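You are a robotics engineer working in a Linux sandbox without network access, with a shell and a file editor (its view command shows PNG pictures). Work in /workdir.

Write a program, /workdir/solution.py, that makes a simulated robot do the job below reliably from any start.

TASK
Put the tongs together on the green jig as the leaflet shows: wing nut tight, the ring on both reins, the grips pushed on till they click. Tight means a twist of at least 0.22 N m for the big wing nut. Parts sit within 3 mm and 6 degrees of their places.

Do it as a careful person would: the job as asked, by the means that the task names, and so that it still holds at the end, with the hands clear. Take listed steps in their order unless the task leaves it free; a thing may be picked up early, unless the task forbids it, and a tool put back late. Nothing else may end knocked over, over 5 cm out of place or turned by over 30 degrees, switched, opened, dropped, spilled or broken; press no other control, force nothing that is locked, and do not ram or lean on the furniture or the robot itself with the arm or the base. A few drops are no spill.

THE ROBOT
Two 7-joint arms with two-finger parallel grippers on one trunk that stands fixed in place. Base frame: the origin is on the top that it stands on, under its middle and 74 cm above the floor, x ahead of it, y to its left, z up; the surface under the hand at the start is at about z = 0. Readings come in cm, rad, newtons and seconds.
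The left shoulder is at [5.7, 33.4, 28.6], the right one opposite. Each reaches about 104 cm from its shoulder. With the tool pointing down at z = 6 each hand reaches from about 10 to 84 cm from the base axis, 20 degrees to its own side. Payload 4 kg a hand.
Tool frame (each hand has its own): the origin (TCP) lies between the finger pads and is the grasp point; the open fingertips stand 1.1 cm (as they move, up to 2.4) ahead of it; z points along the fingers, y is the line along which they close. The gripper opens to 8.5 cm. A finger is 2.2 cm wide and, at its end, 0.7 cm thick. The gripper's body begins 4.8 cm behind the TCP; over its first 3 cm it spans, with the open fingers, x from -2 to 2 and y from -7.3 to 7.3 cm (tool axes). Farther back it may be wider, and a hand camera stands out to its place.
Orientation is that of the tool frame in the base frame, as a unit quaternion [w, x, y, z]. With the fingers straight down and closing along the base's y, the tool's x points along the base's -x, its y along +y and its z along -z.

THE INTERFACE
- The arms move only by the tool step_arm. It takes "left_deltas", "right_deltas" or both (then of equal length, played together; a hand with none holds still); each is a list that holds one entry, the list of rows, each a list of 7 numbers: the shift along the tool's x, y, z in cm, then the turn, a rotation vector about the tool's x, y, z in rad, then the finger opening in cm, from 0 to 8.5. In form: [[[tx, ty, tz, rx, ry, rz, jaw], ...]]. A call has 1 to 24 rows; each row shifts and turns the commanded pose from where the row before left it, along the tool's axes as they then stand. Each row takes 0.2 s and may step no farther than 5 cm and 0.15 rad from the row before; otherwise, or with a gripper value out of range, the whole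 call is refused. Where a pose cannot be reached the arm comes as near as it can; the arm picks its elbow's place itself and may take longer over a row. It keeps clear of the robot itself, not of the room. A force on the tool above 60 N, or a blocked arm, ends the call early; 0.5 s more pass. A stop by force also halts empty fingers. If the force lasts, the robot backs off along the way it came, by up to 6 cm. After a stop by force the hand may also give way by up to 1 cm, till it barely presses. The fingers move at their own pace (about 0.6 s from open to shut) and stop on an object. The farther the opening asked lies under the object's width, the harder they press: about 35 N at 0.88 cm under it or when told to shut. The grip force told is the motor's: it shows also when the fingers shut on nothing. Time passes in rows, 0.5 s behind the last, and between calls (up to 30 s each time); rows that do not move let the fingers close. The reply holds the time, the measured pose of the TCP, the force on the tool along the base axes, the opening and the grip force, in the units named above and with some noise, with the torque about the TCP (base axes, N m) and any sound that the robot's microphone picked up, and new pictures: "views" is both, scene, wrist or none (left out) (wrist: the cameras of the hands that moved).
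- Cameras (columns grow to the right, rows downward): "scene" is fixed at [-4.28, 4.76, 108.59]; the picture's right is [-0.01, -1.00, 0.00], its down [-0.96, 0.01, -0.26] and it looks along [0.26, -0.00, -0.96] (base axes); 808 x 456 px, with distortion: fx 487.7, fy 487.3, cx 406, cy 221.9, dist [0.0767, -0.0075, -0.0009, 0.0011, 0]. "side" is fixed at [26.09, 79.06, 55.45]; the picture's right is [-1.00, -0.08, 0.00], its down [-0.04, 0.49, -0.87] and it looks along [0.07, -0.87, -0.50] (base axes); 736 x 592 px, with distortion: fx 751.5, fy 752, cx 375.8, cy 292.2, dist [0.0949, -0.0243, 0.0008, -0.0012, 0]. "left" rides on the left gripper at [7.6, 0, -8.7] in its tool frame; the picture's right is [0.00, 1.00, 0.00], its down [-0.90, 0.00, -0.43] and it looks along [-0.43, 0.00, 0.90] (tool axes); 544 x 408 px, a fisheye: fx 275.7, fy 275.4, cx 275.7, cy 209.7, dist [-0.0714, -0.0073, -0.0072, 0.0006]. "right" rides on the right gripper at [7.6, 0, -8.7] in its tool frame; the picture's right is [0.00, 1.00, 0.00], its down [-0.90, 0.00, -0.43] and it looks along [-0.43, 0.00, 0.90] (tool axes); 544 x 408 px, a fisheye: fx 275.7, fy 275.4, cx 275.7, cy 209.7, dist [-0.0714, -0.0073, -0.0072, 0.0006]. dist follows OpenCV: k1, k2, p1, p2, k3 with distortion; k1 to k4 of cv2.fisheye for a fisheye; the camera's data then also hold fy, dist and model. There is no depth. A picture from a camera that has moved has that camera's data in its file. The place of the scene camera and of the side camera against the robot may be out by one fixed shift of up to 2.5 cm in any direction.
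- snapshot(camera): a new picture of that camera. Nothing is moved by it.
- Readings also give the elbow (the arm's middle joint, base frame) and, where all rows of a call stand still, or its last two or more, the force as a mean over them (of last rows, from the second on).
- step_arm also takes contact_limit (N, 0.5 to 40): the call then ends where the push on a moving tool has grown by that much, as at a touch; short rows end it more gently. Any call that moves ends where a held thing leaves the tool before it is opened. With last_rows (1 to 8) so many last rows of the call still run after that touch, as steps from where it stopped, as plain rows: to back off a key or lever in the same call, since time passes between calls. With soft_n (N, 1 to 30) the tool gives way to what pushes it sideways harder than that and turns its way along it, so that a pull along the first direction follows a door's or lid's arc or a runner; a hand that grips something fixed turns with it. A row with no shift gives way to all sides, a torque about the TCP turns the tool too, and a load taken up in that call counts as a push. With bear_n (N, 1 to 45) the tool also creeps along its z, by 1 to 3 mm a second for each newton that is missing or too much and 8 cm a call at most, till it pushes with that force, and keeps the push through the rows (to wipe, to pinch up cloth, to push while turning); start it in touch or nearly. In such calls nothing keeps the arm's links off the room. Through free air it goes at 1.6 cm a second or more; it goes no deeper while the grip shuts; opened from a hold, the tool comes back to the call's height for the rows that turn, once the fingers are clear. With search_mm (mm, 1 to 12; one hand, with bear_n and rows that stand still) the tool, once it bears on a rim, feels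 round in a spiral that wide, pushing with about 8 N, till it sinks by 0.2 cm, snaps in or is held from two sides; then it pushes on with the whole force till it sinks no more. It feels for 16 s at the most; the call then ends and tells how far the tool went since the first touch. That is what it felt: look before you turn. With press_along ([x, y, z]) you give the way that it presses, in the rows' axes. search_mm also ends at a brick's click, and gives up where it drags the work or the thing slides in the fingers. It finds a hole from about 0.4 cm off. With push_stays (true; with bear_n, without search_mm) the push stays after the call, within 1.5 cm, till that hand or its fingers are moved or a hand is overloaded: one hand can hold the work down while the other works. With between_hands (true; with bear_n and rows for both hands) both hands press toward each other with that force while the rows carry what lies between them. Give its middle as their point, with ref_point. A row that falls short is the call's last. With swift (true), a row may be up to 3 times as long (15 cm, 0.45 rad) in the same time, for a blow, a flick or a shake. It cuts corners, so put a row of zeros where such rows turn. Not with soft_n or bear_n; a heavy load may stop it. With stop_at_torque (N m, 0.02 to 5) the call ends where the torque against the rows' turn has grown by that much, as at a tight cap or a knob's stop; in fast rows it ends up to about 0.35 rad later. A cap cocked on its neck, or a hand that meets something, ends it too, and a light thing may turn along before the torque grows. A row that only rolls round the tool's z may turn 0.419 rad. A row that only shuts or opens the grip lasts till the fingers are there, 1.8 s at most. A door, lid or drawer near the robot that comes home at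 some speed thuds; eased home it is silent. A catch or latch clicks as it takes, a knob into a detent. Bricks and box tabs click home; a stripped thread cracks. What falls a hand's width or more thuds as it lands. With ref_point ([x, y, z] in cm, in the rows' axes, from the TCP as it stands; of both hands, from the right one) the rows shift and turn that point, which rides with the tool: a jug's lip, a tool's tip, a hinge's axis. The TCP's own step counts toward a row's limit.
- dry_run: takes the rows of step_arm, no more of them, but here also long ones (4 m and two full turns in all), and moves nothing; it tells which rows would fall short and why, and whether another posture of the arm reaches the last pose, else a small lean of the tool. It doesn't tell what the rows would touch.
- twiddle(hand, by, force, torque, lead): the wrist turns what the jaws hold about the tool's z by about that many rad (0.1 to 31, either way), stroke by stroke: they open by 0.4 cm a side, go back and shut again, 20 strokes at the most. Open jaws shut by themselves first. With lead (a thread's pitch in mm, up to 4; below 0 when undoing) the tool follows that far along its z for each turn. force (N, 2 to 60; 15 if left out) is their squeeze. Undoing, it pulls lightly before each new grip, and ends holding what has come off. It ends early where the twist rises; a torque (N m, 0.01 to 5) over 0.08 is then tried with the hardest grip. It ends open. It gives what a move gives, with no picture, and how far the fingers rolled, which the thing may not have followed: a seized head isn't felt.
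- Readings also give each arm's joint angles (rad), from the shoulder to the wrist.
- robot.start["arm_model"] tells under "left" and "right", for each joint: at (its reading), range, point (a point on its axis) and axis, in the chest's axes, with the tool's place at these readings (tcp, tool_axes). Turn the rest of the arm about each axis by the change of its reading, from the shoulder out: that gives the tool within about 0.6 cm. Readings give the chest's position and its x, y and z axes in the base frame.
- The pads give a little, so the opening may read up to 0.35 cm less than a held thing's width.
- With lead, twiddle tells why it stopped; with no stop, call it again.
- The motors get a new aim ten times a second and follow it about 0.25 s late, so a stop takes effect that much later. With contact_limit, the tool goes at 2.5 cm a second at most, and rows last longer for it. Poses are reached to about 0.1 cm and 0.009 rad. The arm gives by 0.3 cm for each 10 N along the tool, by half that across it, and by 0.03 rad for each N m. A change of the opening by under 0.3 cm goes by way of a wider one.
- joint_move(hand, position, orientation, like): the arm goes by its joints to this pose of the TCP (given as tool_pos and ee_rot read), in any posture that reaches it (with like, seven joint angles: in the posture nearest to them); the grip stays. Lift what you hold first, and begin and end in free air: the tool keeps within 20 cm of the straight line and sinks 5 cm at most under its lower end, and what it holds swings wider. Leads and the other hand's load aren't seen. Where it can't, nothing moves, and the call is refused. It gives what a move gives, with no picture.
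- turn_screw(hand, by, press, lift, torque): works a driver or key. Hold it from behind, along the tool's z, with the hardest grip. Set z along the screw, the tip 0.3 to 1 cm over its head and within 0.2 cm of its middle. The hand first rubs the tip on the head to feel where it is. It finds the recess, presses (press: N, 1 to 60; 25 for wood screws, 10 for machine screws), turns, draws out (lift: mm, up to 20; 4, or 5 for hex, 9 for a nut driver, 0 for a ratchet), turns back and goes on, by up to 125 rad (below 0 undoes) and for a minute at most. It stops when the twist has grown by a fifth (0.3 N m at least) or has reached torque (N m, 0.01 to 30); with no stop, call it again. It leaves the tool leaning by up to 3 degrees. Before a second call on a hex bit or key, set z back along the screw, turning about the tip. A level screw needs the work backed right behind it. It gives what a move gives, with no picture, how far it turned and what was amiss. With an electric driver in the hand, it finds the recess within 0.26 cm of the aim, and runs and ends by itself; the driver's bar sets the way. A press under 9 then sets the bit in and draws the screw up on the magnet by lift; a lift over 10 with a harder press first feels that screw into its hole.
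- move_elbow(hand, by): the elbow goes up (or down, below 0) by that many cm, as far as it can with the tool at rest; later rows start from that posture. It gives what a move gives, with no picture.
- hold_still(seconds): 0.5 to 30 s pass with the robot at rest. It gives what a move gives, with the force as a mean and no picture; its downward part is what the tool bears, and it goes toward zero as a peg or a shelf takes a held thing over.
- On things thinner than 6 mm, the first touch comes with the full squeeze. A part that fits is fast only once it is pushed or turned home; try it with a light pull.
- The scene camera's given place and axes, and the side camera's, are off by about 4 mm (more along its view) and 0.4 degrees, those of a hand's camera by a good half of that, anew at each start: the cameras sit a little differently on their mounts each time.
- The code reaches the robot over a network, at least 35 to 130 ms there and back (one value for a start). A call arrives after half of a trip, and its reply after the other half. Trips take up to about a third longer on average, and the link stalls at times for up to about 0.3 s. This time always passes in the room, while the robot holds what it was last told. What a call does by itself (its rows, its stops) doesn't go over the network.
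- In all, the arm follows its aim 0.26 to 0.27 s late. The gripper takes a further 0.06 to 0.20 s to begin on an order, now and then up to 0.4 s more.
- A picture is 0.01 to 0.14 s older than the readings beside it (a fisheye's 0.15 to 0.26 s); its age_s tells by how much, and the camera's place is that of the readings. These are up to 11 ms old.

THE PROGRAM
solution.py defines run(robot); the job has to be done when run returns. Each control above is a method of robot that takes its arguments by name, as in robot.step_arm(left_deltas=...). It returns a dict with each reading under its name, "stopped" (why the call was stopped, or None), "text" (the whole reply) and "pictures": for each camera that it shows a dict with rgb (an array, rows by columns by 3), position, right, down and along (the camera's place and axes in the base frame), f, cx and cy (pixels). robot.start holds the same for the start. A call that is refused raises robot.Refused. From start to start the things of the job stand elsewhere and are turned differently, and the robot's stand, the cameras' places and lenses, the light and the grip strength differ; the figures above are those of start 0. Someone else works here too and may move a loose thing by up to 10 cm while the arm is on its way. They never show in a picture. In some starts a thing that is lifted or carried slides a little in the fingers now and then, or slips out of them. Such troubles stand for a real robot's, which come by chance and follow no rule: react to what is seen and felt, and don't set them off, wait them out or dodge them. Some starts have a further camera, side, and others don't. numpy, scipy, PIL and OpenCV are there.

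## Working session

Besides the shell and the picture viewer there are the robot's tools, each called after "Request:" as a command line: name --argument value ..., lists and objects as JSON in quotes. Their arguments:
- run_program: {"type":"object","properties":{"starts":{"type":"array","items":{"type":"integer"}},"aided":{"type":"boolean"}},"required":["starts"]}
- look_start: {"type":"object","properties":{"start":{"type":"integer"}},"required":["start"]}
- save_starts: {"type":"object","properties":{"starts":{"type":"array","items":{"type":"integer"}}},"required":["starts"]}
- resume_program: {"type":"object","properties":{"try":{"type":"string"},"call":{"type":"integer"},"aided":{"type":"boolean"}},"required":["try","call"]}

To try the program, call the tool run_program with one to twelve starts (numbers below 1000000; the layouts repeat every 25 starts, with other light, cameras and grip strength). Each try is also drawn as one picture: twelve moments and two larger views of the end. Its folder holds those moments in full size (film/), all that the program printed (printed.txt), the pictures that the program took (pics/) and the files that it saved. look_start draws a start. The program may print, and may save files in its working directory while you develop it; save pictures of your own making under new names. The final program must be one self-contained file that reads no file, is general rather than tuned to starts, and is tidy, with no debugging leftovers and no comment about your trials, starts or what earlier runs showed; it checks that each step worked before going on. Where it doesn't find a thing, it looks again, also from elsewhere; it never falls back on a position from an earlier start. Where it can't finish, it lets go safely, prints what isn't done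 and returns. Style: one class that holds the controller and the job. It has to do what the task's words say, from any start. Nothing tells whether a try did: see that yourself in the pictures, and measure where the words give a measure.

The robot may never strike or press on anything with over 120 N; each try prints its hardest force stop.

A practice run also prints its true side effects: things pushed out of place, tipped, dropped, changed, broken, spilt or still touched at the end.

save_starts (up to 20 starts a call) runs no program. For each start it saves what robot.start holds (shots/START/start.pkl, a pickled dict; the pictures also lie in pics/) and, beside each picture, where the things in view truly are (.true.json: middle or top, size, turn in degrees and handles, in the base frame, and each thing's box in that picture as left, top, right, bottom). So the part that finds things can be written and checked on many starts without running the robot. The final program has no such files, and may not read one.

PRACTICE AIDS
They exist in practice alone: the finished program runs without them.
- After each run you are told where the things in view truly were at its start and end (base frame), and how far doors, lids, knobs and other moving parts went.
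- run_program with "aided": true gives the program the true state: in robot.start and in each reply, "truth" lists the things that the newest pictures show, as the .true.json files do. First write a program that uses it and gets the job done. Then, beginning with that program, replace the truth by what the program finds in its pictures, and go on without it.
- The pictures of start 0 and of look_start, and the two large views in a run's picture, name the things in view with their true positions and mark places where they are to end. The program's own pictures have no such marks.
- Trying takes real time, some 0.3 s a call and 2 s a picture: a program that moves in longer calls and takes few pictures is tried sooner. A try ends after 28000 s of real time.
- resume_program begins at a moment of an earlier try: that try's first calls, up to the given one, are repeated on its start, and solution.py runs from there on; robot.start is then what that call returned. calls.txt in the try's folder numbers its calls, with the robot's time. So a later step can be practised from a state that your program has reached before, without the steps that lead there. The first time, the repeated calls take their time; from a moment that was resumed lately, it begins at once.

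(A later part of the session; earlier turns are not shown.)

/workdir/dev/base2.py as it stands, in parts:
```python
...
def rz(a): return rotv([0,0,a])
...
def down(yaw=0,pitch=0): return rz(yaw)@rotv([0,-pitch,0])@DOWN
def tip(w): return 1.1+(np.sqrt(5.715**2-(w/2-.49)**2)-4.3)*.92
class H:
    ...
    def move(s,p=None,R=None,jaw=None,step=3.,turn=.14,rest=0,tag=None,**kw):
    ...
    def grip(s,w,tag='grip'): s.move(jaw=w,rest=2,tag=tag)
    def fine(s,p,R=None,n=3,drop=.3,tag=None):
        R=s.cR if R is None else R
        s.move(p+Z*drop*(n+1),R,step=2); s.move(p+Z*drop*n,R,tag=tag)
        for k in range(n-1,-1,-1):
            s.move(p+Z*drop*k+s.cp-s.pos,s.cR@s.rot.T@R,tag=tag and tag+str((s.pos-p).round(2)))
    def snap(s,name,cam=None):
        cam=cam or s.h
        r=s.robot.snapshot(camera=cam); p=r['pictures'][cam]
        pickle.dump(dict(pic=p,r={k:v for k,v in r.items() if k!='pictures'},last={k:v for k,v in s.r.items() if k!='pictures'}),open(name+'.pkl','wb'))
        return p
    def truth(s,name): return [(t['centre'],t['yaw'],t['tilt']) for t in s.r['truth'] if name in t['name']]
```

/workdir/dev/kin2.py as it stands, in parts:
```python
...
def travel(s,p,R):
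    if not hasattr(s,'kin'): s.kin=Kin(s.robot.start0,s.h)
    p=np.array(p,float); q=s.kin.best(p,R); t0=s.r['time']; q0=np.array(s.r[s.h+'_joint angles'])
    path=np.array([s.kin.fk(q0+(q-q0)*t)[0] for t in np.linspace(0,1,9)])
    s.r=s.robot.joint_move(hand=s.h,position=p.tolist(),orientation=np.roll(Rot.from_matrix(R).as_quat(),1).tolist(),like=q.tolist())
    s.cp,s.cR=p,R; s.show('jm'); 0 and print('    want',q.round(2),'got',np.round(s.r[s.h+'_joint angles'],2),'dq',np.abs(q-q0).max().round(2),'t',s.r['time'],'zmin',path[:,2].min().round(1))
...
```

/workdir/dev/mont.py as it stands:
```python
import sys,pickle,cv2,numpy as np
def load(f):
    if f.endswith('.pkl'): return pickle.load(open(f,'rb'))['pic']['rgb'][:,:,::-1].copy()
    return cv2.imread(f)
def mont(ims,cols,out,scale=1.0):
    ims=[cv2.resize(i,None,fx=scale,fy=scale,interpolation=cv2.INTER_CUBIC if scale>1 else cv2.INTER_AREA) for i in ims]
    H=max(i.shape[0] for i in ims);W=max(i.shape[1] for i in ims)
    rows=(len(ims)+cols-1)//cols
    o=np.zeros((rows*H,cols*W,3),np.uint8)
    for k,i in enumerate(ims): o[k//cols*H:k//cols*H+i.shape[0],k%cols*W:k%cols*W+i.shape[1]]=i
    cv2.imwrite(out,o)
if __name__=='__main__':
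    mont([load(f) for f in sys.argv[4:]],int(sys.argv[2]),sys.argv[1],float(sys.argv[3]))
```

Request:
resume_program --try "runs/013_start1" --call 147 --aided true

```text
start 1: the program ran to its end; ended at 355 s after 37 calls; force stops 0; side effects: tong nut is still touched; picture: runs/014_start1/film.png
truly, at the start (base frame, cm): pivot bolt middle [40.5, 17.0, 2.2], turned 108.0 degrees; grooved tong half middle [18.6, -9.3, 2.6], turned -119.0 degrees; brass washer middle [36.8, 31.2, 2.3], turned -112.0 degrees; grooved tong half middle [23.9, -7.6, 2.6], turned 124.0 degrees; steel washer middle [34.5, 25.6, 2.3], turned -112.0 degrees; rein ring middle [49.2, 9.3, 1.0], turned -179.0 degrees; big wing nut middle [36.5, -20.7, 1.1], turned 66.0 degrees; wooden grip middle [27.4, -47.6, 1.1], turned -78.0 degrees; wooden grip middle [39.6, -38.2, 1.1], turned -103.0 degrees; leaflet middle [67.2, -13.1, 13.3], turned -93.0 degrees; peg board middle [35.6, 28.4, 1.4], turned -112.0 degrees; tong rest middle [20.8, -6.9, 1.1], turned -72.0 degrees
truly, at the end (base frame, cm): pivot bolt middle [39.5, -1.0, 5.5], turned 86.0 degrees; grooved tong half middle [38.9, -9.1, 5.1], turned -123.0 degrees; grooved tong half middle [40.1, -9.2, 5.1], turned 58.0 degrees; steel washer middle [39.6, -1.0, 6.2], turned -91.0 degrees; rein ring middle [49.2, 9.3, 1.0], turned -179.0 degrees; big wing nut middle [39.5, -1.0, 7.4], turned 149.0 degrees; wooden grip middle [27.4, -47.6, 1.1], turned -78.0 degrees; wooden grip middle [39.6, -38.2, 1.1], turned -103.0 degrees; peg board middle [35.6, 28.4, 1.4], turned -112.0 degrees; tong rest middle [20.8, -6.9, 1.1], turned -72.0 degrees; leaflet middle [67.2, -13.1, 13.3], turned -93.0 degrees
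], 178.0, 0)] [([39.5, -1.0, 5.5], 86.0, 0)]
r step [39.44 -0.97  9.13] e [-0.05  0.    0.03] [-0.004  0.006  0.008] F [-2.0, -2.5, 1.0] T [0.0, 0.07, 0.07] w 1.66 44.0 
[([39.5, -1.0, 7.4], 175.0, 0)] [([39.5, -1.0, 5.5], 86.0, 0)]
r step [39.43 -0.97  9.13] e [-0.06  0.    0.03] [-0.002  0.004  0.008] F [-1.0, -0.4, -0.1] T [0.0, -0.01, 0.06] w 1.66 43.7 
[([39.5, -1.0, 7.4], 172.0, 0)] [([39.5, -1.0, 5.5], 86.0, 0)]
r step [39.45 -0.97  9.13] e [-0.04  0.    0.03] [-0.003  0.006  0.01 ] F [-2.4, 0.9, 0.8] T [-0.04, 0.09, 0.08] w 1.66 43.7 
[([39.5, -1.0, 7.4], 170.0, 0)] [([39.5, -1.0, 5.5], 86.0, 0)]
r step [39.44 -0.96  9.13] e [-0.05  0.01  0.03] [-0.003  0.006  0.009] F [-1.3, 0.6, 0.1] T [0.02, -0.06, 0.1] w 1.66 44.4 
[([39.5, -1.0, 7.4], 167.0, 0)] [([39.5, -1.0, 5.5], 86.0, 0)]
r step [39.43 -0.96  9.13] e [-0.06  0.01  0.03] [-0.001  0.004  0.007] F [-0.2, 0.1, 1.0] T [0.03, 0.0, 0.13] w 1.66 43.7 
[([39.5, -1.0, 7.4], 164.0, 0)] [([39.5, -1.0, 5.5], 86.0, 0)]
r step [39.43 -0.95  9.13] e [-0.06  0.02  0.03] [-0.001  0.004  0.008] F [0.3, -1.5, 2.9] T [0.01, 0.0, 0.15] w 1.66 44.0 
[([39.5, -1.0, 7.4], 161.0, 0)] [([39.5, -1.0, 5.5], 86.0, 0)]
r step [39.43 -0.95  9.13] e [-0.06  0.02  0.03] [-0.001  0.004  0.013] F [-0.9, -1.2, 3.3] T [-0.01, -0.02, 0.17] w 1.66 43.7 
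[([39.5, -1.0, 7.4], 159.0, 0)] [([39.5, -1.0, 5.5], 86.0, 0)]
r step [39.44 -0.94  9.14] e [-0.05  0.03  0.04] [-0.001  0.004  0.01 ] F [-2.2, -0.7, 2.8] T [0.0, 0.02, 0.23] w 1.66 43.5 
[([39.5, -1.0, 7.4], 157.0, 0)] [([39.5, -1.0, 5.5], 86.0, 0)]
r step [39.44 -0.94  9.14] e [-0.05  0.03  0.04] [-0.001  0.004  0.013] F [-0.1, 0.1, 2.4] T [0.0, 0.01, 0.22] w 1.73 43.9 
[([39.5, -1.0, 7.4], 155.0, 0)] [([39.5, -1.0, 5.5], 86.0, 0)]
r step [39.45 -0.94  9.14] e [-0.04  0.03  0.04] [-0.001  0.004  0.013] F [-2.7, -1.3, 3.8] T [-0.04, 0.05, 0.24] w 1.73 43.7 
[([39.5, -1.0, 7.4], 153.0, 0)] [([39.5, -1.0, 5.5], 86.0, 0)]
r step [39.46 -0.93  9.15] e [-0.03  0.04  0.05] [-0.003  0.005  0.013] F [-1.4, -1.1, 3.3] T [-0.01, 0.01, 0.33] w 1.73 43.7 
[([39.5, -1.0, 7.4], 151.0, 0)] [([39.5, -1.0, 5.5], 86.0, 0)]
r step [39.46 -0.93  9.15] e [-0.03  0.04  0.05] [-0.002  0.007  0.015] F [-1.0, -1.1, 3.7] T [-0.03, 0.02, 0.28] w 1.73 44.4 
[([39.5, -1.0, 7.4], 149.0, 0)] [([39.5, -1.0, 5.5], 86.0, 0)]
r step [39.46 -0.93  9.15] e [-0.03  0.04  0.05] [-0.005  0.004  0.015] F [-0.6, -1.4, 3.3] T [-0.02, 0.04, 0.28] w 1.77 43.4 
[([39.5, -1.0, 7.4], 149.0, 0)] [([39.5, -1.0, 5.5], 86.0, 0)]
```

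```bash
cd /workdir; cut -c1-200 runs/014_start1/printed.txt | head -30
```

```text
r start [39.46 -1.04  8.86] e [0. 0. 0.] [0. 0. 0.] F [0.0, -0.1, -0.5] T [-0.01, 0.02, -0.01] w 1.79 44.1  arm_model={'left': {'at': [-0.17418, 0.32795, -0.7655, 1.65283, 0.23702, 1.25646, 2.50333], 
[([39.5, -1.0, 7.8], -1.0, 0)]
r grip [39.46 -1.04  8.86] e [0. 0. 0.] [-0.002  0.    -0.   ] F [0.2, -0.2, 0.3] T [-0.01, -0.02, -0.01] w 6.03 0.1 
r reset [39.53 -1.04  9.22] e [ 0.04 -0.07  0.12] [ 0.008  0.006 -0.002] F [0.2, 0.9, 0.2] T [-0.02, -0.01, 0.0] w 6.03 0.0 
r grip [39.55 -1.    9.11] e [ 0.06 -0.03  0.01] [ 0.002  0.004 -0.004] F [2.6, -0.8, -0.9] T [0.0, -0.12, 0.04] w 1.8 44.2 
r turn 2.7s [39.48 -1.    9.06] e [0. 0. 0.] [0. 0. 0.] F [-1.3, -0.5, 0.6] T [0.0, 0.07, -0.01] w 1.76 44.0 
[([39.5, -1.0, 7.7], 180.0, 0)] [([39.5, -1.0, 5.5], 86.0, 0)] -0.138
r back 3.4s [39.62 -0.98  9.13] e [0. 0. 0.] [0. 0. 0.] F [-0.3, -0.8, -0.2] T [0.0, 0.01, -0.01] w 6.05 0.0 
r grip [39.47 -0.99  9.04] e [-0.02 -0.02 -0.06] [ 0.    -0.006  0.002] F [2.4, -1.2, 0.4] T [-0.01, -0.08, 0.0] w 1.79 43.7 
r turn 2.6s [39.45 -0.98  8.99] e [0. 0. 0.] [0. 0. 0.] F [1.8, -0.7, 2.0] T [0.0, -0.05, -0.02] w 1.79 43.8 
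[([39.5, -1.0, 7.6], 0.0, 1)] [([39.5, -1.0, 5.5], 86.0, 1)] -0.141
r back 3.3s [39.47 -1.03  8.96] e [0. 0. 0.] [0. 0. 0.] F [0.7, 0.6, 0.4] T [-0.03, -0.01, 0.01] w 6.03 0.2 
r grip [39.42 -0.96  9.09] e [-0.07  0.01 -0.01] [-0.002  0.006 -0.002] F [-0.2, -1.7, 0.5] T [-0.03, -0.03, 0.01] w 1.74 44.1 
r turn 2.8s [39.56 -0.95  9.05] e [0. 0. 0.] [0. 0. 0.] F [0.6, -3.3, 1.1] T [-0.07, 0.0, 0.03] w 1.74 43.5 
[([39.5, -0.9, 7.5], -180.0, 1)] [([39.5, -1.0, 5.5], 86.0, 1)] -0.141
r back 3.4s [39.51 -0.86  8.98] e [0. 0. 0.] [0. 0. 0.] F [0.7, -1.3, 0.4] T [0.0, 0.01, -0.01] w 6.01 0.1 
r grip [39.38 -0.96  9.12] e [-0.11  0.01  0.02] [-0.004  0.004  0.006] F [-1.5, -1.2, 1.7] T [-0.02, 0.05, 0.01] w 1.71 43.8 
r turn 2.6s [39.55 -0.97  9.1 ] e [0. 0. 0.] [0. 0. 0.] F [3.4, 0.2, 0.9] T [-0.05, -0.11, 0.04] w 1.71 43.8 
[([39.4, -1.0, 7.5], 0.0, 1)] [([39.5, -1.0, 5.5], 86.0, 1)] -0.133
r back 3.3s [39.49 -0.97  9.14] e [0. 0. 0.] [0. 0. 0.] F [-0.3, 0.0, -0.8] T [-0.04, -0.03, 0.0] w 6.06 0.1 
r grip [39.41 -1.    9.11] e [-0.08 -0.03  0.01] [-0.002  0.002 -0.004] F [0.2, 0.1, 0.6] T [0.03, -0.03, 0.02] w 1.72 43.9 
r turn 2.8s [39.58 -0.99  9.07] e [0. 0. 0.] [0. 0. 0.] F [0.8, -1.9, 3.2] T [0.07, -0.02, 0.08] w 1.72 43.9 
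[([39.5, -1.0, 7.4], -180.0, 0)] [([39.5, -1.0, 5.5], 86.0, 0)] -0.138
r back 3.4s [39.39 -1.07  8.93] e [0. 0. 0.] [0. 0. 0.] F [0.1, 0.9, -0.3] T [0.01, 0.0, 0.02] w 6.05 0.1 
SEATED
r step [39.41 -0.98  9.13] e [-0.08 -0.01  0.03] [-0.002  0.002  0.004] F [0.1, -1.7, -0.3] T [0.02, -0.02, 0.07] w 1.66 44.0 
[([39.5, -1.0, 7.4], 178.0, 0)] [([39.5, -1.0, 5.5], 86.0, 0)]
r step [39.44 -0.97  9.13] e [-0.05  0.    0.03] [-0.004  0.006  0.008] F [-2.0, -2.5, 1.0] T [0.0, 0.07, 0.07] w 1.66 44.0 
[([39.5, -1.0, 7.4], 175.0, 0)] [([39.5, -1.0, 5.5], 86.0, 0)]
r step [39.43 -0.97  9.13] e [-0.06  0.    0.03] [-0.002  0.004  0.008] F [-1.0, -0.4, -0.1] T [0.0, -0.01, 0.06] w 1.66 43.7 
```

```bash
cd /workdir; tail -n 4 runs/014_start1/calls.txt; cat dev/base2.py dev/kin2.py > solution.py; cat >> solution.py <<'E'
def run(robot):
    robot.start0=robot.start
    R=H(robot,'right'); R.jaw=0
    for k in range(24):
        R.move(R=R.cR@rz(.06),rest=3); r=R.r; print(r['right_ft_torque'][2],r['right_gripper_width'],R.truth('nut')[0][1],R.truth('bolt')[0][1],[k+str(v) for k,v in r.items() if 'sound' in k or 'hear' in k])
        if abs(R.r['right_ft_torque'][2])>2: break
    print(R.r['text'][-400:])
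E
```

```text
181 352.6 s step_arm
182 354.0 s step_arm
183 355.4 s step_arm
184 355.4 s snapshot
```

Request:
resume_program --try "runs/014_start1" --call 183 --aided true

```text
start 1: the program ran to its end; ended at 390 s after 24 calls; force stops 0; side effects: tong nut is still touched; picture: runs/015_start1/film.png
truly, at the start (base frame, cm): pivot bolt middle [40.5, 17.0, 2.2], turned 108.0 degrees; grooved tong half middle [18.6, -9.3, 2.6], turned -119.0 degrees; brass washer middle [36.8, 31.2, 2.3], turned -112.0 degrees; grooved tong half middle [23.9, -7.6, 2.6], turned 124.0 degrees; steel washer middle [34.5, 25.6, 2.3], turned -112.0 degrees; rein ring middle [49.2, 9.3, 1.0], turned -179.0 degrees; big wing nut middle [36.5, -20.7, 1.1], turned 66.0 degrees; wooden grip middle [27.4, -47.6, 1.1], turned -78.0 degrees; wooden grip middle [39.6, -38.2, 1.1], turned -103.0 degrees; leaflet middle [67.2, -13.1, 13.3], turned -93.0 degrees; peg board middle [35.6, 28.4, 1.4], turned -112.0 degrees; tong rest middle [20.8, -6.9, 1.1], turned -72.0 degrees
truly, at the end (base frame, cm): pivot bolt middle [39.5, -1.0, 5.5], turned 86.0 degrees; grooved tong half middle [38.9, -9.1, 5.1], turned -47.0 degrees; grooved tong half middle [40.1, -9.2, 5.1], turned 134.0 degrees; steel washer middle [39.6, -1.0, 6.2], turned -91.0 degrees; rein ring middle [49.2, 9.3, 1.0], turned -179.0 degrees; big wing nut middle [39.5, -1.0, 7.4], turned 96.0 degrees; wooden grip middle [27.4, -47.6, 1.1], turned -78.0 degrees; wooden grip middle [39.6, -38.2, 1.1], turned -103.0 degrees; peg board middle [35.6, 28.4, 1.4], turned -112.0 degrees; tong rest middle [20.8, -6.9, 1.1], turned -72.0 degrees; leaflet middle [67.2, -13.1, 13.3], turned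 -93.0 degrees
0.24 1.75 148.0 86.0 []
0.23 1.75 148.0 86.0 []
0.2 1.75 148.0 86.0 []
0.19 1.75 148.0 86.0 []
0.18 1.75 148.0 86.0 []
0.14 1.75 148.0 86.0 []
0.34 1.75 148.0 86.0 []
0.48 1.75 145.0 86.0 []
0.47 1.75 142.0 86.0 []
0.56 1.75 139.0 86.0 []
0.62 1.75 136.0 86.0 []
0.68 1.84 133.0 86.0 []
0.73 1.84 130.0 86.0 []
0.87 1.84 126.0 86.0 []
0.84 1.84 124.0 86.0 []
1.0 1.84 120.0 86.0 []
1.08 1.84 117.0 86.0 []
1.09 1.84 114.0 86.0 []
1.2 1.83 111.0 86.0 []
1.29 1.83 108.0 86.0 []
1.36 1.83 105.0 86.0 []
1.47 1.83 101.0 86.0 []
1.44 1.86 99.0 86.0 []
1.56 1.94 96.0 86.0 []
, 4.0]
right_mean force: [4.43, -0.99, 4.81]
right_ft_torque: [0.34, -0.03, 1.56]
right_gripper_width: 1.94
right_grip_force: 44.1
right_joint angles: [0.202, 0.852, -0.949, 1.73, 0.817, 1.007, -0.412]
right_elbow: [36.59, -27.4, 56.99]
right joints allow a turn about the tool's z of: [4.189, -3.84]
chest position: [0.01, 0.01, 28.58]
chest axes: [[1.0, 0.0, 0.0], [0.0, 1.0, 0.0], [0.0, 0.0, 1.0]]
```

```bash
cd /workdir; python -c "
import json
for n in (0,1):
  for t in json.load(open(f'shots/{n}/pics/000_scene.true.json')):
    if 'ring' in t['name'] or 'grip' in t['name']: print(t)
"; ls runs/004_start1/*.pkl | xargs -n1 basename | tr '\n' ' '; cd dev; python mont.py /tmp/a.png 3 1 ../runs/004_start1/r0.pkl ../runs/004_start1/r1.pkl ../runs/004_start1/r2.pkl ../runs/004_start1/g0.pkl ../runs/004_start1/g1.pkl ../runs/004_start1/g2.pkl
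```

```text
b0.pkl b1.pkl b2.pkl g0.pkl g1.pkl g2.pkl j0.pkl j1.pkl j10.pkl j11.pkl j12.pkl j13.pkl j14.pkl j2.pkl j3.pkl j4.pkl j5.pkl j6.pkl j7.pkl j8.pkl j9.pkl lj0.pkl lj1.pkl lj2.pkl lj3.pkl n0.pkl n1.pkl n2.pkl n3.pkl n4.pkl p0.pkl p1.pkl p2.pkl r0.pkl r1.pkl r2.pkl t0.pkl t1.pkl t2.pkl t3.pkl t4.pkl t5.pkl t6.pkl t7.pkl t8.pkl t9.pkl Traceback (most recent call last):
  File "<string>", line 5, in <module>
    if 'ring' in t['name'] or 'grip' in t['name']: print(t)
                 ~^^^^^^^^
TypeError: string indices must be integers, not 'str'
```

View /tmp/a.png

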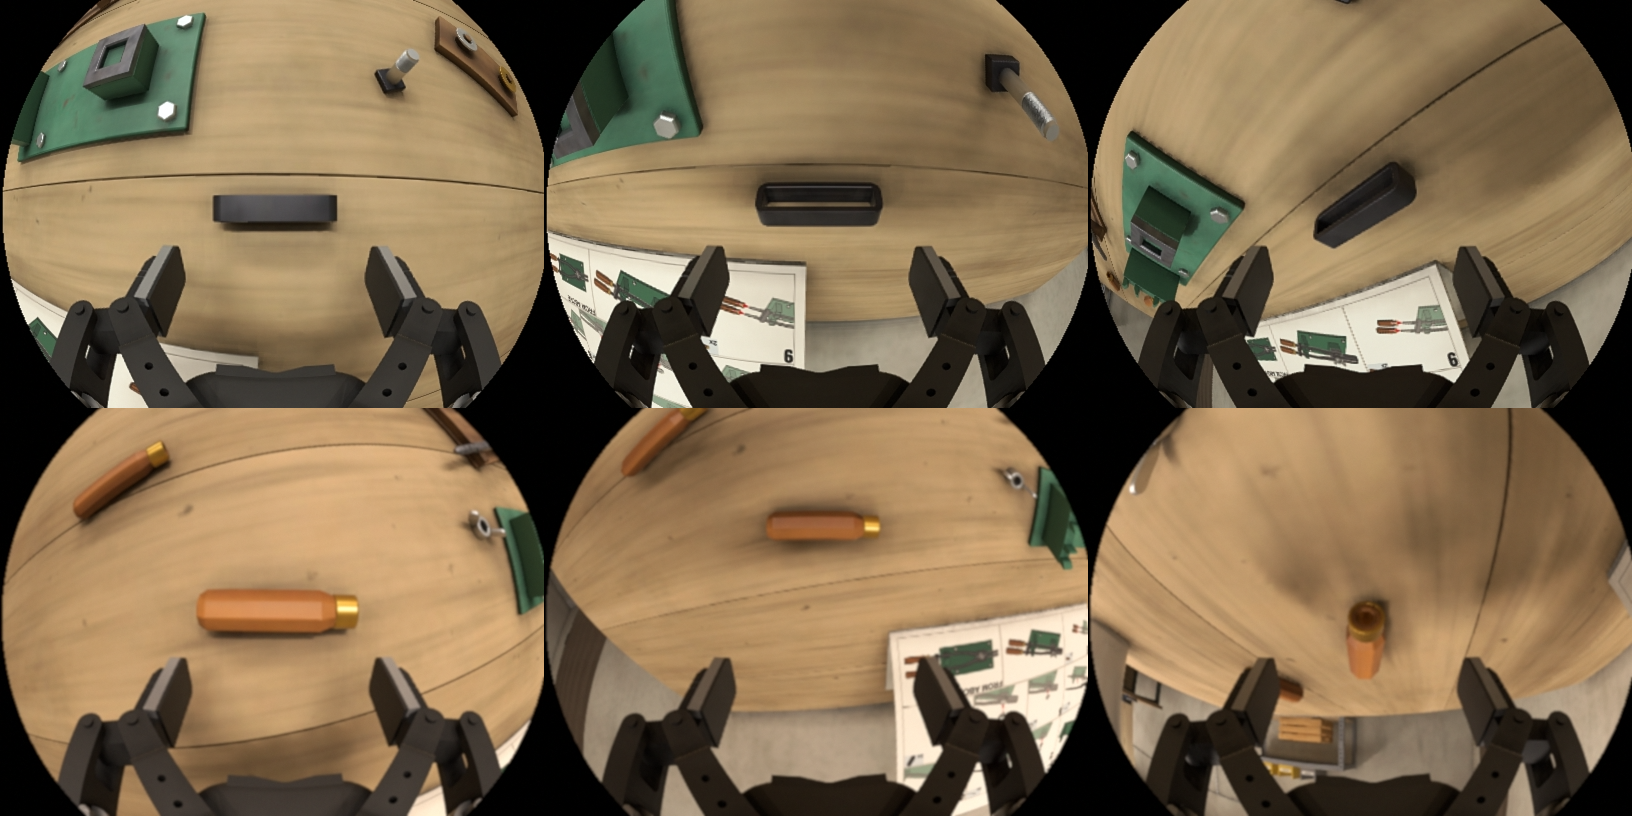

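```bash
cd /workdir; cat dev/base2.py dev/kin2.py > solution.py; cat >> solution.py <<'E'
def jl(t): return [((JR.T@(np.array(c)-J)).round(2).tolist(),y,k) for c,y,k in t]
def run(robot):
    robot.start0=robot.start
    R=H(robot,'right'); R.jaw=0
    R.grip(6); R.move(R.cp+7*Z)
    G=np.array([49.2,9.3,0])
    R.travel(G+Z*12,down(1*D)); R.move(jaw=8)
    R.fine(G+Z*(.35+tip(6.6))); R.snap('r_pre'); R.grip(0); R.move(R.cp+12*Z); R.snap('r_held'); print(R.r['truth'][0].keys(),R.truth('ring'))
    zt=.35+tip(6.6)-1+5.08
    R.travel(J+JR@[26,0,14],down(JY)); R.fine(J+JR@[25.2,0,zt]); R.snap('r_front'); print(jl(R.truth('ring')),jl(R.truth('half')))
    for x in (24.4,23.6,22,20.5,19.5,18.5,17.8,17.1,16.5,16,15.5):
        R.move(J+JR@[x,0,zt],step=.4,contact_limit=6,tag=f'x{x}'); print(jl(R.truth('ring')),jl(R.truth('half')))
        if R.r['stopped']: break
    R.snap('r_on'); R.snap('r_side','side')
E
```

```text
(no output)
```

Request:
resume_program --try "runs/015_start1" --call 193 --aided true

```text
start 1: the program ran to its end; ended at 414 s after 33 calls; force stops 0; side effects: none; picture: runs/016_start1/film.png
truly, at the start (base frame, cm): pivot bolt middle [40.5, 17.0, 2.2], turned 108.0 degrees; grooved tong half middle [18.6, -9.3, 2.6], turned -119.0 degrees; brass washer middle [36.8, 31.2, 2.3], turned -112.0 degrees; grooved tong half middle [23.9, -7.6, 2.6], turned 124.0 degrees; steel washer middle [34.5, 25.6, 2.3], turned -112.0 degrees; rein ring middle [49.2, 9.3, 1.0], turned -179.0 degrees; big wing nut middle [36.5, -20.7, 1.1], turned 66.0 degrees; wooden grip middle [27.4, -47.6, 1.1], turned -78.0 degrees; wooden grip middle [39.6, -38.2, 1.1], turned -103.0 degrees; leaflet middle [67.2, -13.1, 13.3], turned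 -93.0 degrees; peg board middle [35.6, 28.4, 1.4], turned -112.0 degrees; tong rest middle [20.8, -6.9, 1.1], turned -72.0 degrees
truly, at the end (base frame, cm): pivot bolt middle [39.5, -1.0, 5.5], turned 86.0 degrees; grooved tong half middle [38.9, -9.1, 5.1], turned -44.0 degrees; grooved tong half middle [40.1, -9.2, 5.1], turned 136.0 degrees; steel washer middle [39.6, -1.0, 6.2], turned -91.0 degrees; rein ring middle [52.6, 0.9, 1.0], turned -179.0 degrees; big wing nut middle [39.5, -1.0, 7.4], turned 139.0 degrees; wooden grip middle [27.4, -47.6, 1.1], turned -78.0 degrees; wooden grip middle [39.6, -38.2, 1.1], turned -103.0 degrees; peg board middle [35.6, 28.4, 1.4], turned -112.0 degrees; tong rest middle [20.8, -6.9, 1.1], turned -72.0 degrees; leaflet middle [67.2, -13.1, 13.3], turned -93.0 degrees
e [-0.03 -0.01  0.05] [-0.001  0.001  0.001] F [0.3, -0.6, -0.4] T [0.01, -0.01, 0.02] w 0.0 35.5 
[([-1.84, 13.11, 1.0], -179.0, 0)] [([8.13, -0.61, 5.1], -44.0, 90), ([8.23, 0.59, 5.1], 136.0, 90)]
r x23.6 [ 39.54 -24.49   6.12] e [-0.01  0.08 -0.03] [-0.001  0.001  0.001] F [-0.1, -0.6, -0.6] T [0.03, -0.01, 0.01] w 0.0 35.4 
[([-1.84, 13.11, 1.0], -179.0, 0)] [([8.13, -0.61, 5.1], -44.0, 90), ([8.23, 0.59, 5.1], 136.0, 90)]
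r x22 [ 39.59 -23.07   6.16] e [ 0.04 -0.1   0.01] [ 0.    -0.     0.001] F [0.4, 0.1, 0.3] T [0.03, 0.02, 0.01] w 0.0 35.5 
[([-1.84, 13.11, 1.0], -179.0, 0)] [([8.13, -0.61, 5.1], -44.0, 90), ([8.23, 0.59, 5.1], 136.0, 90)]
r x20.5 [ 39.5  -21.56   6.15] e [-0.04 -0.09 -0.  ] [-0.001  0.001  0.001] F [-0.3, -0.6, -0.1] T [-0.03, -0.01, -0.03] w 0.0 35.9 
[([-1.84, 13.11, 1.0], -179.0, 0)] [([8.13, -0.61, 5.1], -44.0, 90), ([8.23, 0.59, 5.1], 136.0, 90)]
r x19.5 [ 39.51 -20.52   6.18] e [-0.03 -0.05  0.03] [ 0.    -0.     0.001] F [-0.7, 0.0, 0.1] T [-0.02, -0.01, 0.03] w 0.0 35.6 
[([-1.84, 13.11, 1.0], -179.0, 0)] [([8.13, -0.61, 5.1], -44.0, 90), ([8.23, 0.59, 5.1], 136.0, 90)]
r x18.5 [ 39.51 -19.56   6.16] e [-0.03 -0.09  0.01] [-0.001  0.001  0.001] F [-0.5, -0.1, -0.8] T [-0.01, 0.02, 0.0] w 0.0 35.3 
[([-1.84, 13.11, 1.0], -179.0, 0)] [([8.13, -0.61, 5.1], -44.0, 90), ([8.23, 0.59, 5.1], 136.0, 90)]
r x17.8 [ 39.48 -18.82   6.06] e [-0.06 -0.05 -0.09] [-0.001  0.001  0.001] F [0.0, 0.3, 0.3] T [0.03, -0.01, 0.03] w 0.0 34.8 
[([-1.84, 13.11, 1.0], -179.0, 0)] [([8.13, -0.61, 5.1], -44.0, 90), ([8.23, 0.59, 5.1], 136.0, 90)]
r x17.1 [ 39.55 -18.15   6.07] e [ 0.02 -0.08 -0.08] [-0.001  0.001  0.001] F [0.1, -0.1, 0.0] T [0.0, -0.02, 0.0] w 0.0 35.1 
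[([-1.84, 13.11, 1.0], -179.0, 0)] [([8.13, -0.61, 5.1], -44.0, 90), ([8.23, 0.59, 5.1], 136.0, 90)]
r x16.5 [ 39.64 -17.56   6.15] e [ 0.11 -0.09 -0.  ] [ 0.    -0.     0.001] F [0.8, -1.0, -0.1] T [0.0, 0.02, -0.02] w 0.0 35.3 
[([-1.84, 13.11, 1.0], -179.0, 0)] [([8.13, -0.61, 5.1], -44.0, 90), ([8.23, 0.59, 5.1], 136.0, 90)]
r x16 [ 39.6  -17.1    6.16] e [ 0.07 -0.13  0.01] [-0.001  0.001  0.001] F [0.6, 0.4, 0.8] T [-0.01, 0.02, 0.01] w 0.0 35.3 
[([-1.84, 13.11, 1.0], -179.0, 0)] [([8.13, -0.61, 5.1], -44.0, 90), ([8.23, 0.59, 5.1], 136.0, 90)]
r x15.5 [ 39.6  -16.59   6.25] e [ 0.07 -0.12  0.1 ] [-0.001  0.001  0.001] F [-0.3, -0.4, 1.0] T [-0.01, 0.01, -0.02] w 0.0 35.2 
[([-1.84, 13.11, 1.0], -179.0, 0)] [([8.13, -0.61, 5.1], -44.0, 90), ([8.23, 0.59, 5.1], 136.0, 90)]
```

```bash
cd /workdir; cut -c1-260 runs/016_start1/printed.txt | head -20
```

```text
r grip [39.47 -0.98  9.24] e [ 0.   -0.03 -0.03] [-0.001 -0.002  0.003] F [0.2, -0.2, 0.3] T [-0.01, -0.02, -0.01] w 5.99 0.1 
r jm [49.23  9.32 11.96] e [ 0.03  0.02 -0.04] [0.002 0.    0.001] F [0.5, 0.2, 0.2] T [0.03, -0.02, -0.04] w 5.99 0.1 
r grip [49.2   9.24  2.41] e [-0.05  0.06  0.38] [0.002 0.    0.   ] F [-0.4, -0.1, 4.8] T [-0.03, 0.03, 0.02] w 0.0 35.3 
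dict_keys(['name', 'centre', 'size', 'yaw', 'tilt', 'foot_top_z']) [([52.6, 0.9, 1.0], -179.0, 0)]
r jm [ 39.57 -26.98  13.97] e [ 0.01 -0.01 -0.03] [ 0.003 -0.003 -0.003] F [-0.2, -0.7, -0.7] T [0.01, -0.02, 0.02] w 0.0 35.4 
[([-1.84, 13.11, 1.0], -179.0, 0)] [([8.13, -0.61, 5.1], -44.0, 90), ([8.23, 0.59, 5.1], 136.0, 90)]
r x24.4 [ 39.52 -25.38   6.2 ] e [-0.03 -0.01  0.05] [-0.001  0.001  0.001] F [0.3, -0.6, -0.4] T [0.01, -0.01, 0.02] w 0.0 35.5 
[([-1.84, 13.11, 1.0], -179.0, 0)] [([8.13, -0.61, 5.1], -44.0, 90), ([8.23, 0.59, 5.1], 136.0, 90)]
r x23.6 [ 39.54 -24.49   6.12] e [-0.01  0.08 -0.03] [-0.001  0.001  0.001] F [-0.1, -0.6, -0.6] T [0.03, -0.01, 0.01] w 0.0 35.4 
[([-1.84, 13.11, 1.0], -179.0, 0)] [([8.13, -0.61, 5.1], -44.0, 90), ([8.23, 0.59, 5.1], 136.0, 90)]
r x22 [ 39.59 -23.07   6.16] e [ 0.04 -0.1   0.01] [ 0.    -0.     0.001] F [0.4, 0.1, 0.3] T [0.03, 0.02, 0.01] w 0.0 35.5 
[([-1.84, 13.11, 1.0], -179.0, 0)] [([8.13, -0.61, 5.1], -44.0, 90), ([8.23, 0.59, 5.1], 136.0, 90)]
r x20.5 [ 39.5  -21.56   6.15] e [-0.04 -0.09 -0.  ] [-0.001  0.001  0.001] F [-0.3, -0.6, -0.1] T [-0.03, -0.01, -0.03] w 0.0 35.9 
[([-1.84, 13.11, 1.0], -179.0, 0)] [([8.13, -0.61, 5.1], -44.0, 90), ([8.23, 0.59, 5.1], 136.0, 90)]
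r x19.5 [ 39.51 -20.52   6.18] e [-0.03 -0.05  0.03] [ 0.    -0.     0.001] F [-0.7, 0.0, 0.1] T [-0.02, -0.01, 0.03] w 0.0 35.6 
[([-1.84, 13.11, 1.0], -179.0, 0)] [([8.13, -0.61, 5.1], -44.0, 90), ([8.23, 0.59, 5.1], 136.0, 90)]
r x18.5 [ 39.51 -19.56   6.16] e [-0.03 -0.09  0.01] [-0.001  0.001  0.001] F [-0.5, -0.1, -0.8] T [-0.01, 0.02, 0.0] w 0.0 35.3 
[([-1.84, 13.11, 1.0], -179.0, 0)] [([8.13, -0.61, 5.1], -44.0, 90), ([8.23, 0.59, 5.1], 136.0, 90)]
r x17.8 [ 39.48 -18.82   6.06] e [-0.06 -0.05 -0.09] [-0.001  0.001  0.001] F [0.0, 0.3, 0.3] T [0.03, -0.01, 0.03] w 0.0 34.8 
[([-1.84, 13.11, 1.0], -179.0, 0)] [([8.13, -0.61, 5.1], -44.0, 90), ([8.23, 0.59, 5.1], 136.0, 90)]
```

```bash
cd /workdir; cat dev/base2.py dev/kin2.py > solution.py; cat >> solution.py <<'E'
def jl(t): return [((JR.T@(np.array(c)-J)).round(2).tolist(),y,k) for c,y,k in t]
def run(robot):
    robot.start0=robot.start
    R=H(robot,'right'); R.jaw=0
    R.grip(6); R.move(R.cp+7*Z)
    G=np.array([49.2,9.3,0])
    R.travel(G+Z*16,down(1*D)); R.move(jaw=8); R.snap('r_look'); R.move(rest=2); G=np.array(R.truth('ring')[0][0])*[1,1,0]; print(G)
    R.move(G+Z*8)
    R.fine(G+Z*(.35+tip(6.6))); R.snap('r_pre'); R.grip(5.4); R.move(R.cp+12*Z); R.snap('r_held'); print(R.truth('ring'))
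    zt=.35+tip(6.6)-1+5.08
    R.travel(J+JR@[26,0,14],down(JY)); R.fine(J+JR@[25.2,0,zt]); R.snap('r_front'); print(jl(R.truth('ring')),jl(R.truth('half')))
    for x in (24.4,23.6,22,20.5,19.5,18.5,17.8,17.1,16.5,16,15.5):
        R.move(J+JR@[x,0,zt],step=.4,contact_limit=6,tag=f'x{x}'); print(jl(R.truth('ring')),jl(R.truth('half')))
        if R.r['stopped']: break
    R.snap('r_on'); R.snap('r_side','side')
E
```

```text
(no output)
```

Request:
resume_program --try "runs/015_start1" --call 193 --aided true

```text
start 1: the program ran to its end; ended at 405 s after 26 calls; force stops 0; side effects: tong lower is still touched; picture: runs/017_start1/film.png
truly, at the start (base frame, cm): pivot bolt middle [40.5, 17.0, 2.2], turned 108.0 degrees; grooved tong half middle [18.6, -9.3, 2.6], turned -119.0 degrees; brass washer middle [36.8, 31.2, 2.3], turned -112.0 degrees; grooved tong half middle [23.9, -7.6, 2.6], turned 124.0 degrees; steel washer middle [34.5, 25.6, 2.3], turned -112.0 degrees; rein ring middle [49.2, 9.3, 1.0], turned -179.0 degrees; big wing nut middle [36.5, -20.7, 1.1], turned 66.0 degrees; wooden grip middle [27.4, -47.6, 1.1], turned -78.0 degrees; wooden grip middle [39.6, -38.2, 1.1], turned -103.0 degrees; leaflet middle [67.2, -13.1, 13.3], turned -93.0 degrees; peg board middle [35.6, 28.4, 1.4], turned -112.0 degrees; tong rest middle [20.8, -6.9, 1.1], turned -72.0 degrees
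truly, at the end (base frame, cm): pivot bolt middle [39.5, -1.0, 5.5], turned 86.0 degrees; grooved tong half middle [38.9, -9.1, 5.1], turned -47.0 degrees; grooved tong half middle [40.1, -9.2, 5.1], turned 133.0 degrees; steel washer middle [39.6, -1.0, 6.2], turned -91.0 degrees; rein ring middle [52.6, 0.9, 1.0], turned -179.0 degrees; big wing nut middle [39.5, -1.0, 7.4], turned 139.0 degrees; wooden grip middle [27.4, -47.6, 1.1], turned -78.0 degrees; wooden grip middle [39.6, -38.2, 1.1], turned -103.0 degrees; peg board middle [35.6, 28.4, 1.4], turned -112.0 degrees; tong rest middle [20.8, -6.9, 1.1], turned -72.0 degrees; leaflet middle [67.2, -13.1, 13.3], turned -93.0 degrees
r grip [39.47 -0.98  9.24] e [ 0.   -0.03 -0.03] [-0.001 -0.002  0.003] F [0.2, -0.2, 0.3] T [-0.01, -0.02, -0.01] w 5.99 0.1 
r jm [49.24  9.29 15.98] e [ 0.04 -0.01 -0.02] [-0.     0.002 -0.003] F [0.6, 0.3, 0.2] T [0.02, -0.01, -0.04] w 5.99 0.1 
[49.2  9.3  0. ]
r grip [49.22  9.33  2.17] e [ 0.01 -0.06  0.08] [-0.002  0.002 -0.002] F [0.1, -0.6, 0.7] T [0.0, -0.01, -0.03] w 5.38 0.0 
[([52.6, 0.9, 1.0], -179.0, 0)]
r jm [ 39.58 -26.97  13.92] e [ 0.02 -0.   -0.08] [-0.006 -0.003  0.004] F [-0.4, -0.4, 1.3] T [0.01, 0.01, -0.01] w 5.38 0.0 
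[([-1.84, 13.11, 1.0], -179.0, 0)] [([8.13, -0.61, 5.1], -44.0, 90), ([8.23, 0.59, 5.1], 136.0, 90)]
r x24.4 [ 39.54 -25.88   6.18] e [-0.01 -0.51  0.03] [-0.007 -0.001 -0.003] F [-0.6, -0.4, -0.4] T [0.02, -0.03, 0.04] w 5.38 0.1 stopped in row 3 (right hand): the force on the tool changed by as much as 
[([-1.84, 13.11, 1.0], -179.0, 0)] [([8.13, -0.61, 5.1], -47.0, 90), ([8.23, 0.59, 5.1], 133.0, 90)]
```

```bash
cd /workdir; cut -c1-200 runs/017_start1/printed.txt | head -9
```

```text
r grip [39.47 -0.98  9.24] e [ 0.   -0.03 -0.03] [-0.001 -0.002  0.003] F [0.2, -0.2, 0.3] T [-0.01, -0.02, -0.01] w 5.99 0.1 
r jm [49.24  9.29 15.98] e [ 0.04 -0.01 -0.02] [-0.     0.002 -0.003] F [0.6, 0.3, 0.2] T [0.02, -0.01, -0.04] w 5.99 0.1 
[49.2  9.3  0. ]
r grip [49.22  9.33  2.17] e [ 0.01 -0.06  0.08] [-0.002  0.002 -0.002] F [0.1, -0.6, 0.7] T [0.0, -0.01, -0.03] w 5.38 0.0 
[([52.6, 0.9, 1.0], -179.0, 0)]
r jm [ 39.58 -26.97  13.92] e [ 0.02 -0.   -0.08] [-0.006 -0.003  0.004] F [-0.4, -0.4, 1.3] T [0.01, 0.01, -0.01] w 5.38 0.0 
[([-1.84, 13.11, 1.0], -179.0, 0)] [([8.13, -0.61, 5.1], -44.0, 90), ([8.23, 0.59, 5.1], 136.0, 90)]
r x24.4 [ 39.54 -25.88   6.18] e [-0.01 -0.51  0.03] [-0.007 -0.001 -0.003] F [-0.6, -0.4, -0.4] T [0.02, -0.03, 0.04] w 5.38 0.1 stopped in row 3 (right hand): the force on the tool changed by as muc
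[([-1.84, 13.11, 1.0], -179.0, 0)] [([8.13, -0.61, 5.1], -47.0, 90), ([8.23, 0.59, 5.1], 133.0, 90)]
```

```bash
cd /workdir; cat dev/base2.py dev/kin2.py > solution.py; cat >> solution.py <<'E'
def jl(t): return [((JR.T@(np.array(c)-J)).round(2).tolist(),y,k) for c,y,k in t]
def run(robot):
    robot.start0=robot.start
    R=H(robot,'right'); R.jaw=0
    R.grip(6); R.move(R.cp+7*Z)
    G=np.array([49.2,9.3,0])
    R.travel(G+Z*16,down(1*D)); R.move(jaw=8)
    for k in range(3):
        R.move(G+Z*6,rest=2); R.snap('r_look%d'%k); R.move(rest=2); G=np.array(R.truth('ring')[0][0])*[1,1,0]; print(G)
    R.fine(G+Z*(.35+tip(6.6))); R.snap('r_pre'); R.grip(5.4); R.move(R.cp+12*Z); R.snap('r_held'); print(R.truth('ring'))
    zt=.35+tip(6.6)-1+5.08
    R.travel(J+JR@[26,0,14],down(JY)); R.fine(J+JR@[25.2,0,zt]); R.snap('r_front'); print(jl(R.truth('ring')),jl(R.truth('half')))
    for x in (24.4,23.6,22,20.5,19.5,18.5,17.8,17.1,16.5,16,15.5):
        R.move(J+JR@[x,0,zt],step=.4,contact_limit=6,tag=f'x{x}'); print(jl(R.truth('ring')),jl(R.truth('half')))
        if R.r['stopped']: break
    R.snap('r_on'); R.snap('r_side','side')
E
```

```text
(no output)
```

Request:
resume_program --try "runs/015_start1" --call 193 --aided true

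```text
start 1: the program ran to its end; ended at 420 s after 42 calls; force stops 0; side effects: tong ring is still touched; picture: runs/018_start1/film.png
truly, at the start (base frame, cm): pivot bolt middle [40.5, 17.0, 2.2], turned 108.0 degrees; grooved tong half middle [18.6, -9.3, 2.6], turned -119.0 degrees; brass washer middle [36.8, 31.2, 2.3], turned -112.0 degrees; grooved tong half middle [23.9, -7.6, 2.6], turned 124.0 degrees; steel washer middle [34.5, 25.6, 2.3], turned -112.0 degrees; rein ring middle [49.2, 9.3, 1.0], turned -179.0 degrees; big wing nut middle [36.5, -20.7, 1.1], turned 66.0 degrees; wooden grip middle [27.4, -47.6, 1.1], turned -78.0 degrees; wooden grip middle [39.6, -38.2, 1.1], turned -103.0 degrees; leaflet middle [67.2, -13.1, 13.3], turned -93.0 degrees; peg board middle [35.6, 28.4, 1.4], turned -112.0 degrees; tong rest middle [20.8, -6.9, 1.1], turned -72.0 degrees
truly, at the end (base frame, cm): pivot bolt middle [39.5, -1.0, 5.5], turned 86.0 degrees; grooved tong half middle [39.0, -9.1, 5.1], turned -44.0 degrees; grooved tong half middle [40.1, -9.2, 5.1], turned 136.0 degrees; steel washer middle [39.6, -1.0, 6.2], turned -90.0 degrees; rein ring middle [39.7, -16.6, 5.0], turned 90.0 degrees; big wing nut middle [39.5, -1.0, 7.4], turned 140.0 degrees; wooden grip middle [27.4, -47.6, 1.1], turned -78.0 degrees; wooden grip middle [39.6, -38.2, 1.1], turned -103.0 degrees; peg board middle [35.6, 28.4, 1.4], turned -112.0 degrees; tong rest middle [20.8, -6.9, 1.1], turned -72.0 degrees; leaflet middle [67.2, -13.1, 13.3], turned -93.0 degrees
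]
r x24.4 [ 39.57 -25.34   6.09] e [ 0.02  0.03 -0.06] [ 0.003 -0.003 -0.002] F [-0.3, 0.2, -0.9] T [0.01, 0.02, -0.03] w 6.61 43.8 
[([24.43, 0.05, 5.0], 90.0, 0)] [([8.13, -0.61, 5.1], -44.0, 90), ([8.23, 0.59, 5.1], 136.0, 90)]
r x23.6 [ 39.6  -24.54   6.02] e [ 0.05  0.03 -0.13] [ 0.003 -0.003 -0.002] F [0.6, -0.7, 0.4] T [0.0, -0.02, 0.0] w 6.61 43.8 
[([23.63, 0.05, 4.9], 90.0, 0)] [([8.13, -0.61, 5.1], -43.0, 90), ([8.23, 0.59, 5.1], 137.0, 90)]
r x22 [ 39.78 -22.89   6.23] e [0.23 0.08 0.08] [ 0.006 -0.003 -0.002] F [0.3, 0.2, -0.9] T [-0.01, -0.04, -0.06] w 6.61 44.1 
[([21.93, 0.25, 5.1], 90.0, 0)] [([8.13, -0.51, 5.1], -44.0, 90), ([8.23, 0.69, 5.1], 136.0, 90)]
r x20.5 [ 39.58 -21.34   6.25] e [0.04 0.13 0.1 ] [ 0.003 -0.003 -0.002] F [0.1, -0.4, -0.7] T [0.0, 0.0, -0.02] w 6.61 43.7 
[([20.43, 0.06, 5.1], 90.0, 0)] [([8.13, -0.51, 5.1], -44.0, 90), ([8.23, 0.59, 5.1], 136.0, 90)]
r x19.5 [ 39.69 -20.39   6.24] e [0.15 0.08 0.09] [ 0.003 -0.003 -0.002] F [-0.1, 0.3, -1.0] T [0.01, 0.0, -0.01] w 6.61 44.2 
[([19.43, 0.16, 5.1], 90.0, 0)] [([8.13, -0.51, 5.1], -44.0, 90), ([8.23, 0.59, 5.1], 136.0, 90)]
r x18.5 [ 39.61 -19.47   6.26] e [ 0.07 -0.    0.11] [ 0.003 -0.006 -0.001] F [0.8, 0.5, -0.7] T [0.0, -0.02, 0.0] w 6.61 44.0 
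[([18.53, 0.06, 5.1], 90.0, 0)] [([8.13, -0.51, 5.1], -44.0, 90), ([8.23, 0.59, 5.1], 136.0, 90)]
r x17.8 [ 39.58 -18.74   6.14] e [ 0.04  0.03 -0.01] [ 0.003 -0.003 -0.001] F [-0.9, 0.2, -0.3] T [0.05, -0.01, 0.02] w 6.61 43.6 
[([17.83, 0.06, 5.0], 90.0, 0)] [([8.13, -0.51, 5.1], -44.0, 90), ([8.23, 0.59, 5.1], 136.0, 90)]
r x17.1 [ 39.51 -18.04   6.09] e [-0.02  0.03 -0.06] [ 0.003 -0.003 -0.001] F [-0.5, -0.6, -0.9] T [0.0, 0.04, -0.01] w 6.61 43.8 
[([17.13, -0.03, 5.0], 90.0, 0)] [([8.13, -0.51, 5.1], -44.0, 90), ([8.23, 0.59, 5.1], 136.0, 90)]
r x16.5 [ 39.59 -17.43   6.13] e [ 0.06  0.04 -0.02] [ 0.003 -0.003 -0.001] F [-0.1, -0.7, -0.9] T [0.02, 0.0, 0.0] w 6.61 43.8 
[([16.43, 0.07, 5.0], 90.0, 0)] [([8.13, -0.51, 5.1], -45.0, 90), ([8.23, 0.59, 5.1], 135.0, 90)]
r x16 [ 39.68 -17.06   6.12] e [ 0.15 -0.09 -0.03] [ 0.006 -0.003 -0.001] F [-0.5, 0.1, -0.6] T [-0.01, 0.01, 0.01] w 6.61 43.3 
[([16.13, 0.17, 5.0], 90.0, 0)] [([8.13, -0.51, 5.1], -45.0, 90), ([8.23, 0.59, 5.1], 135.0, 90)]
r x15.5 [ 39.71 -16.6    6.18] e [ 0.18 -0.13  0.03] [-0.001 -0.001  0.001] F [0.1, -2.0, 0.4] T [-0.03, -0.01, -0.07] w 6.61 43.9 
[([15.63, 0.17, 5.0], 90.0, 0)] [([8.13, -0.51, 5.1], -44.0, 90), ([8.23, 0.59, 5.1], 136.0, 90)]
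```

```bash
cd /workdir; cut -c1-200 runs/018_start1/printed.txt | head -11; cd dev; python mont.py /tmp/a.png 3 1 ../runs/018_start1/r_{look0,pre,held,front,on,side}.pkl
```

```text
r grip [39.47 -0.98  9.24] e [ 0.   -0.03 -0.03] [-0.001 -0.002  0.003] F [0.2, -0.2, 0.3] T [-0.01, -0.02, -0.01] w 5.99 0.1 
r jm [49.22  9.29 15.92] e [ 0.02 -0.01 -0.08] [-0.     0.002 -0.001] F [0.6, 0.3, 0.2] T [0.02, -0.01, -0.04] w 5.99 0.1 
[52.6  0.9  0. ]
[52.6  0.9  0. ]
[52.6  0.9  0. ]
r grip [52.62  0.87  2.14] e [-0.07  0.07  0.07] [ 0.002 -0.002  0.   ] F [0.1, 0.5, 1.5] T [-0.03, 0.0, -0.02] w 6.61 43.7 
[([52.7, 0.8, 13.0], -179.0, 0)]
r jm [ 39.6  -26.94  14.04] e [0.04 0.03 0.04] [ 0.004 -0.001  0.003] F [0.4, 0.3, -1.8] T [0.05, -0.01, -0.04] w 6.61 44.0 
[([25.23, -0.06, 5.0], 90.0, 0)] [([8.13, -0.61, 5.1], -44.0, 90), ([8.23, 0.59, 5.1], 136.0, 90)]
r x24.4 [ 39.57 -25.34   6.09] e [ 0.02  0.03 -0.06] [ 0.003 -0.003 -0.002] F [-0.3, 0.2, -0.9] T [0.01, 0.02, -0.03] w 6.61 43.8 
[([24.43, 0.05, 5.0], 90.0, 0)] [([8.13, -0.61, 5.1], -44.0, 90), ([8.23, 0.59, 5.1], 136.0, 90)]
```

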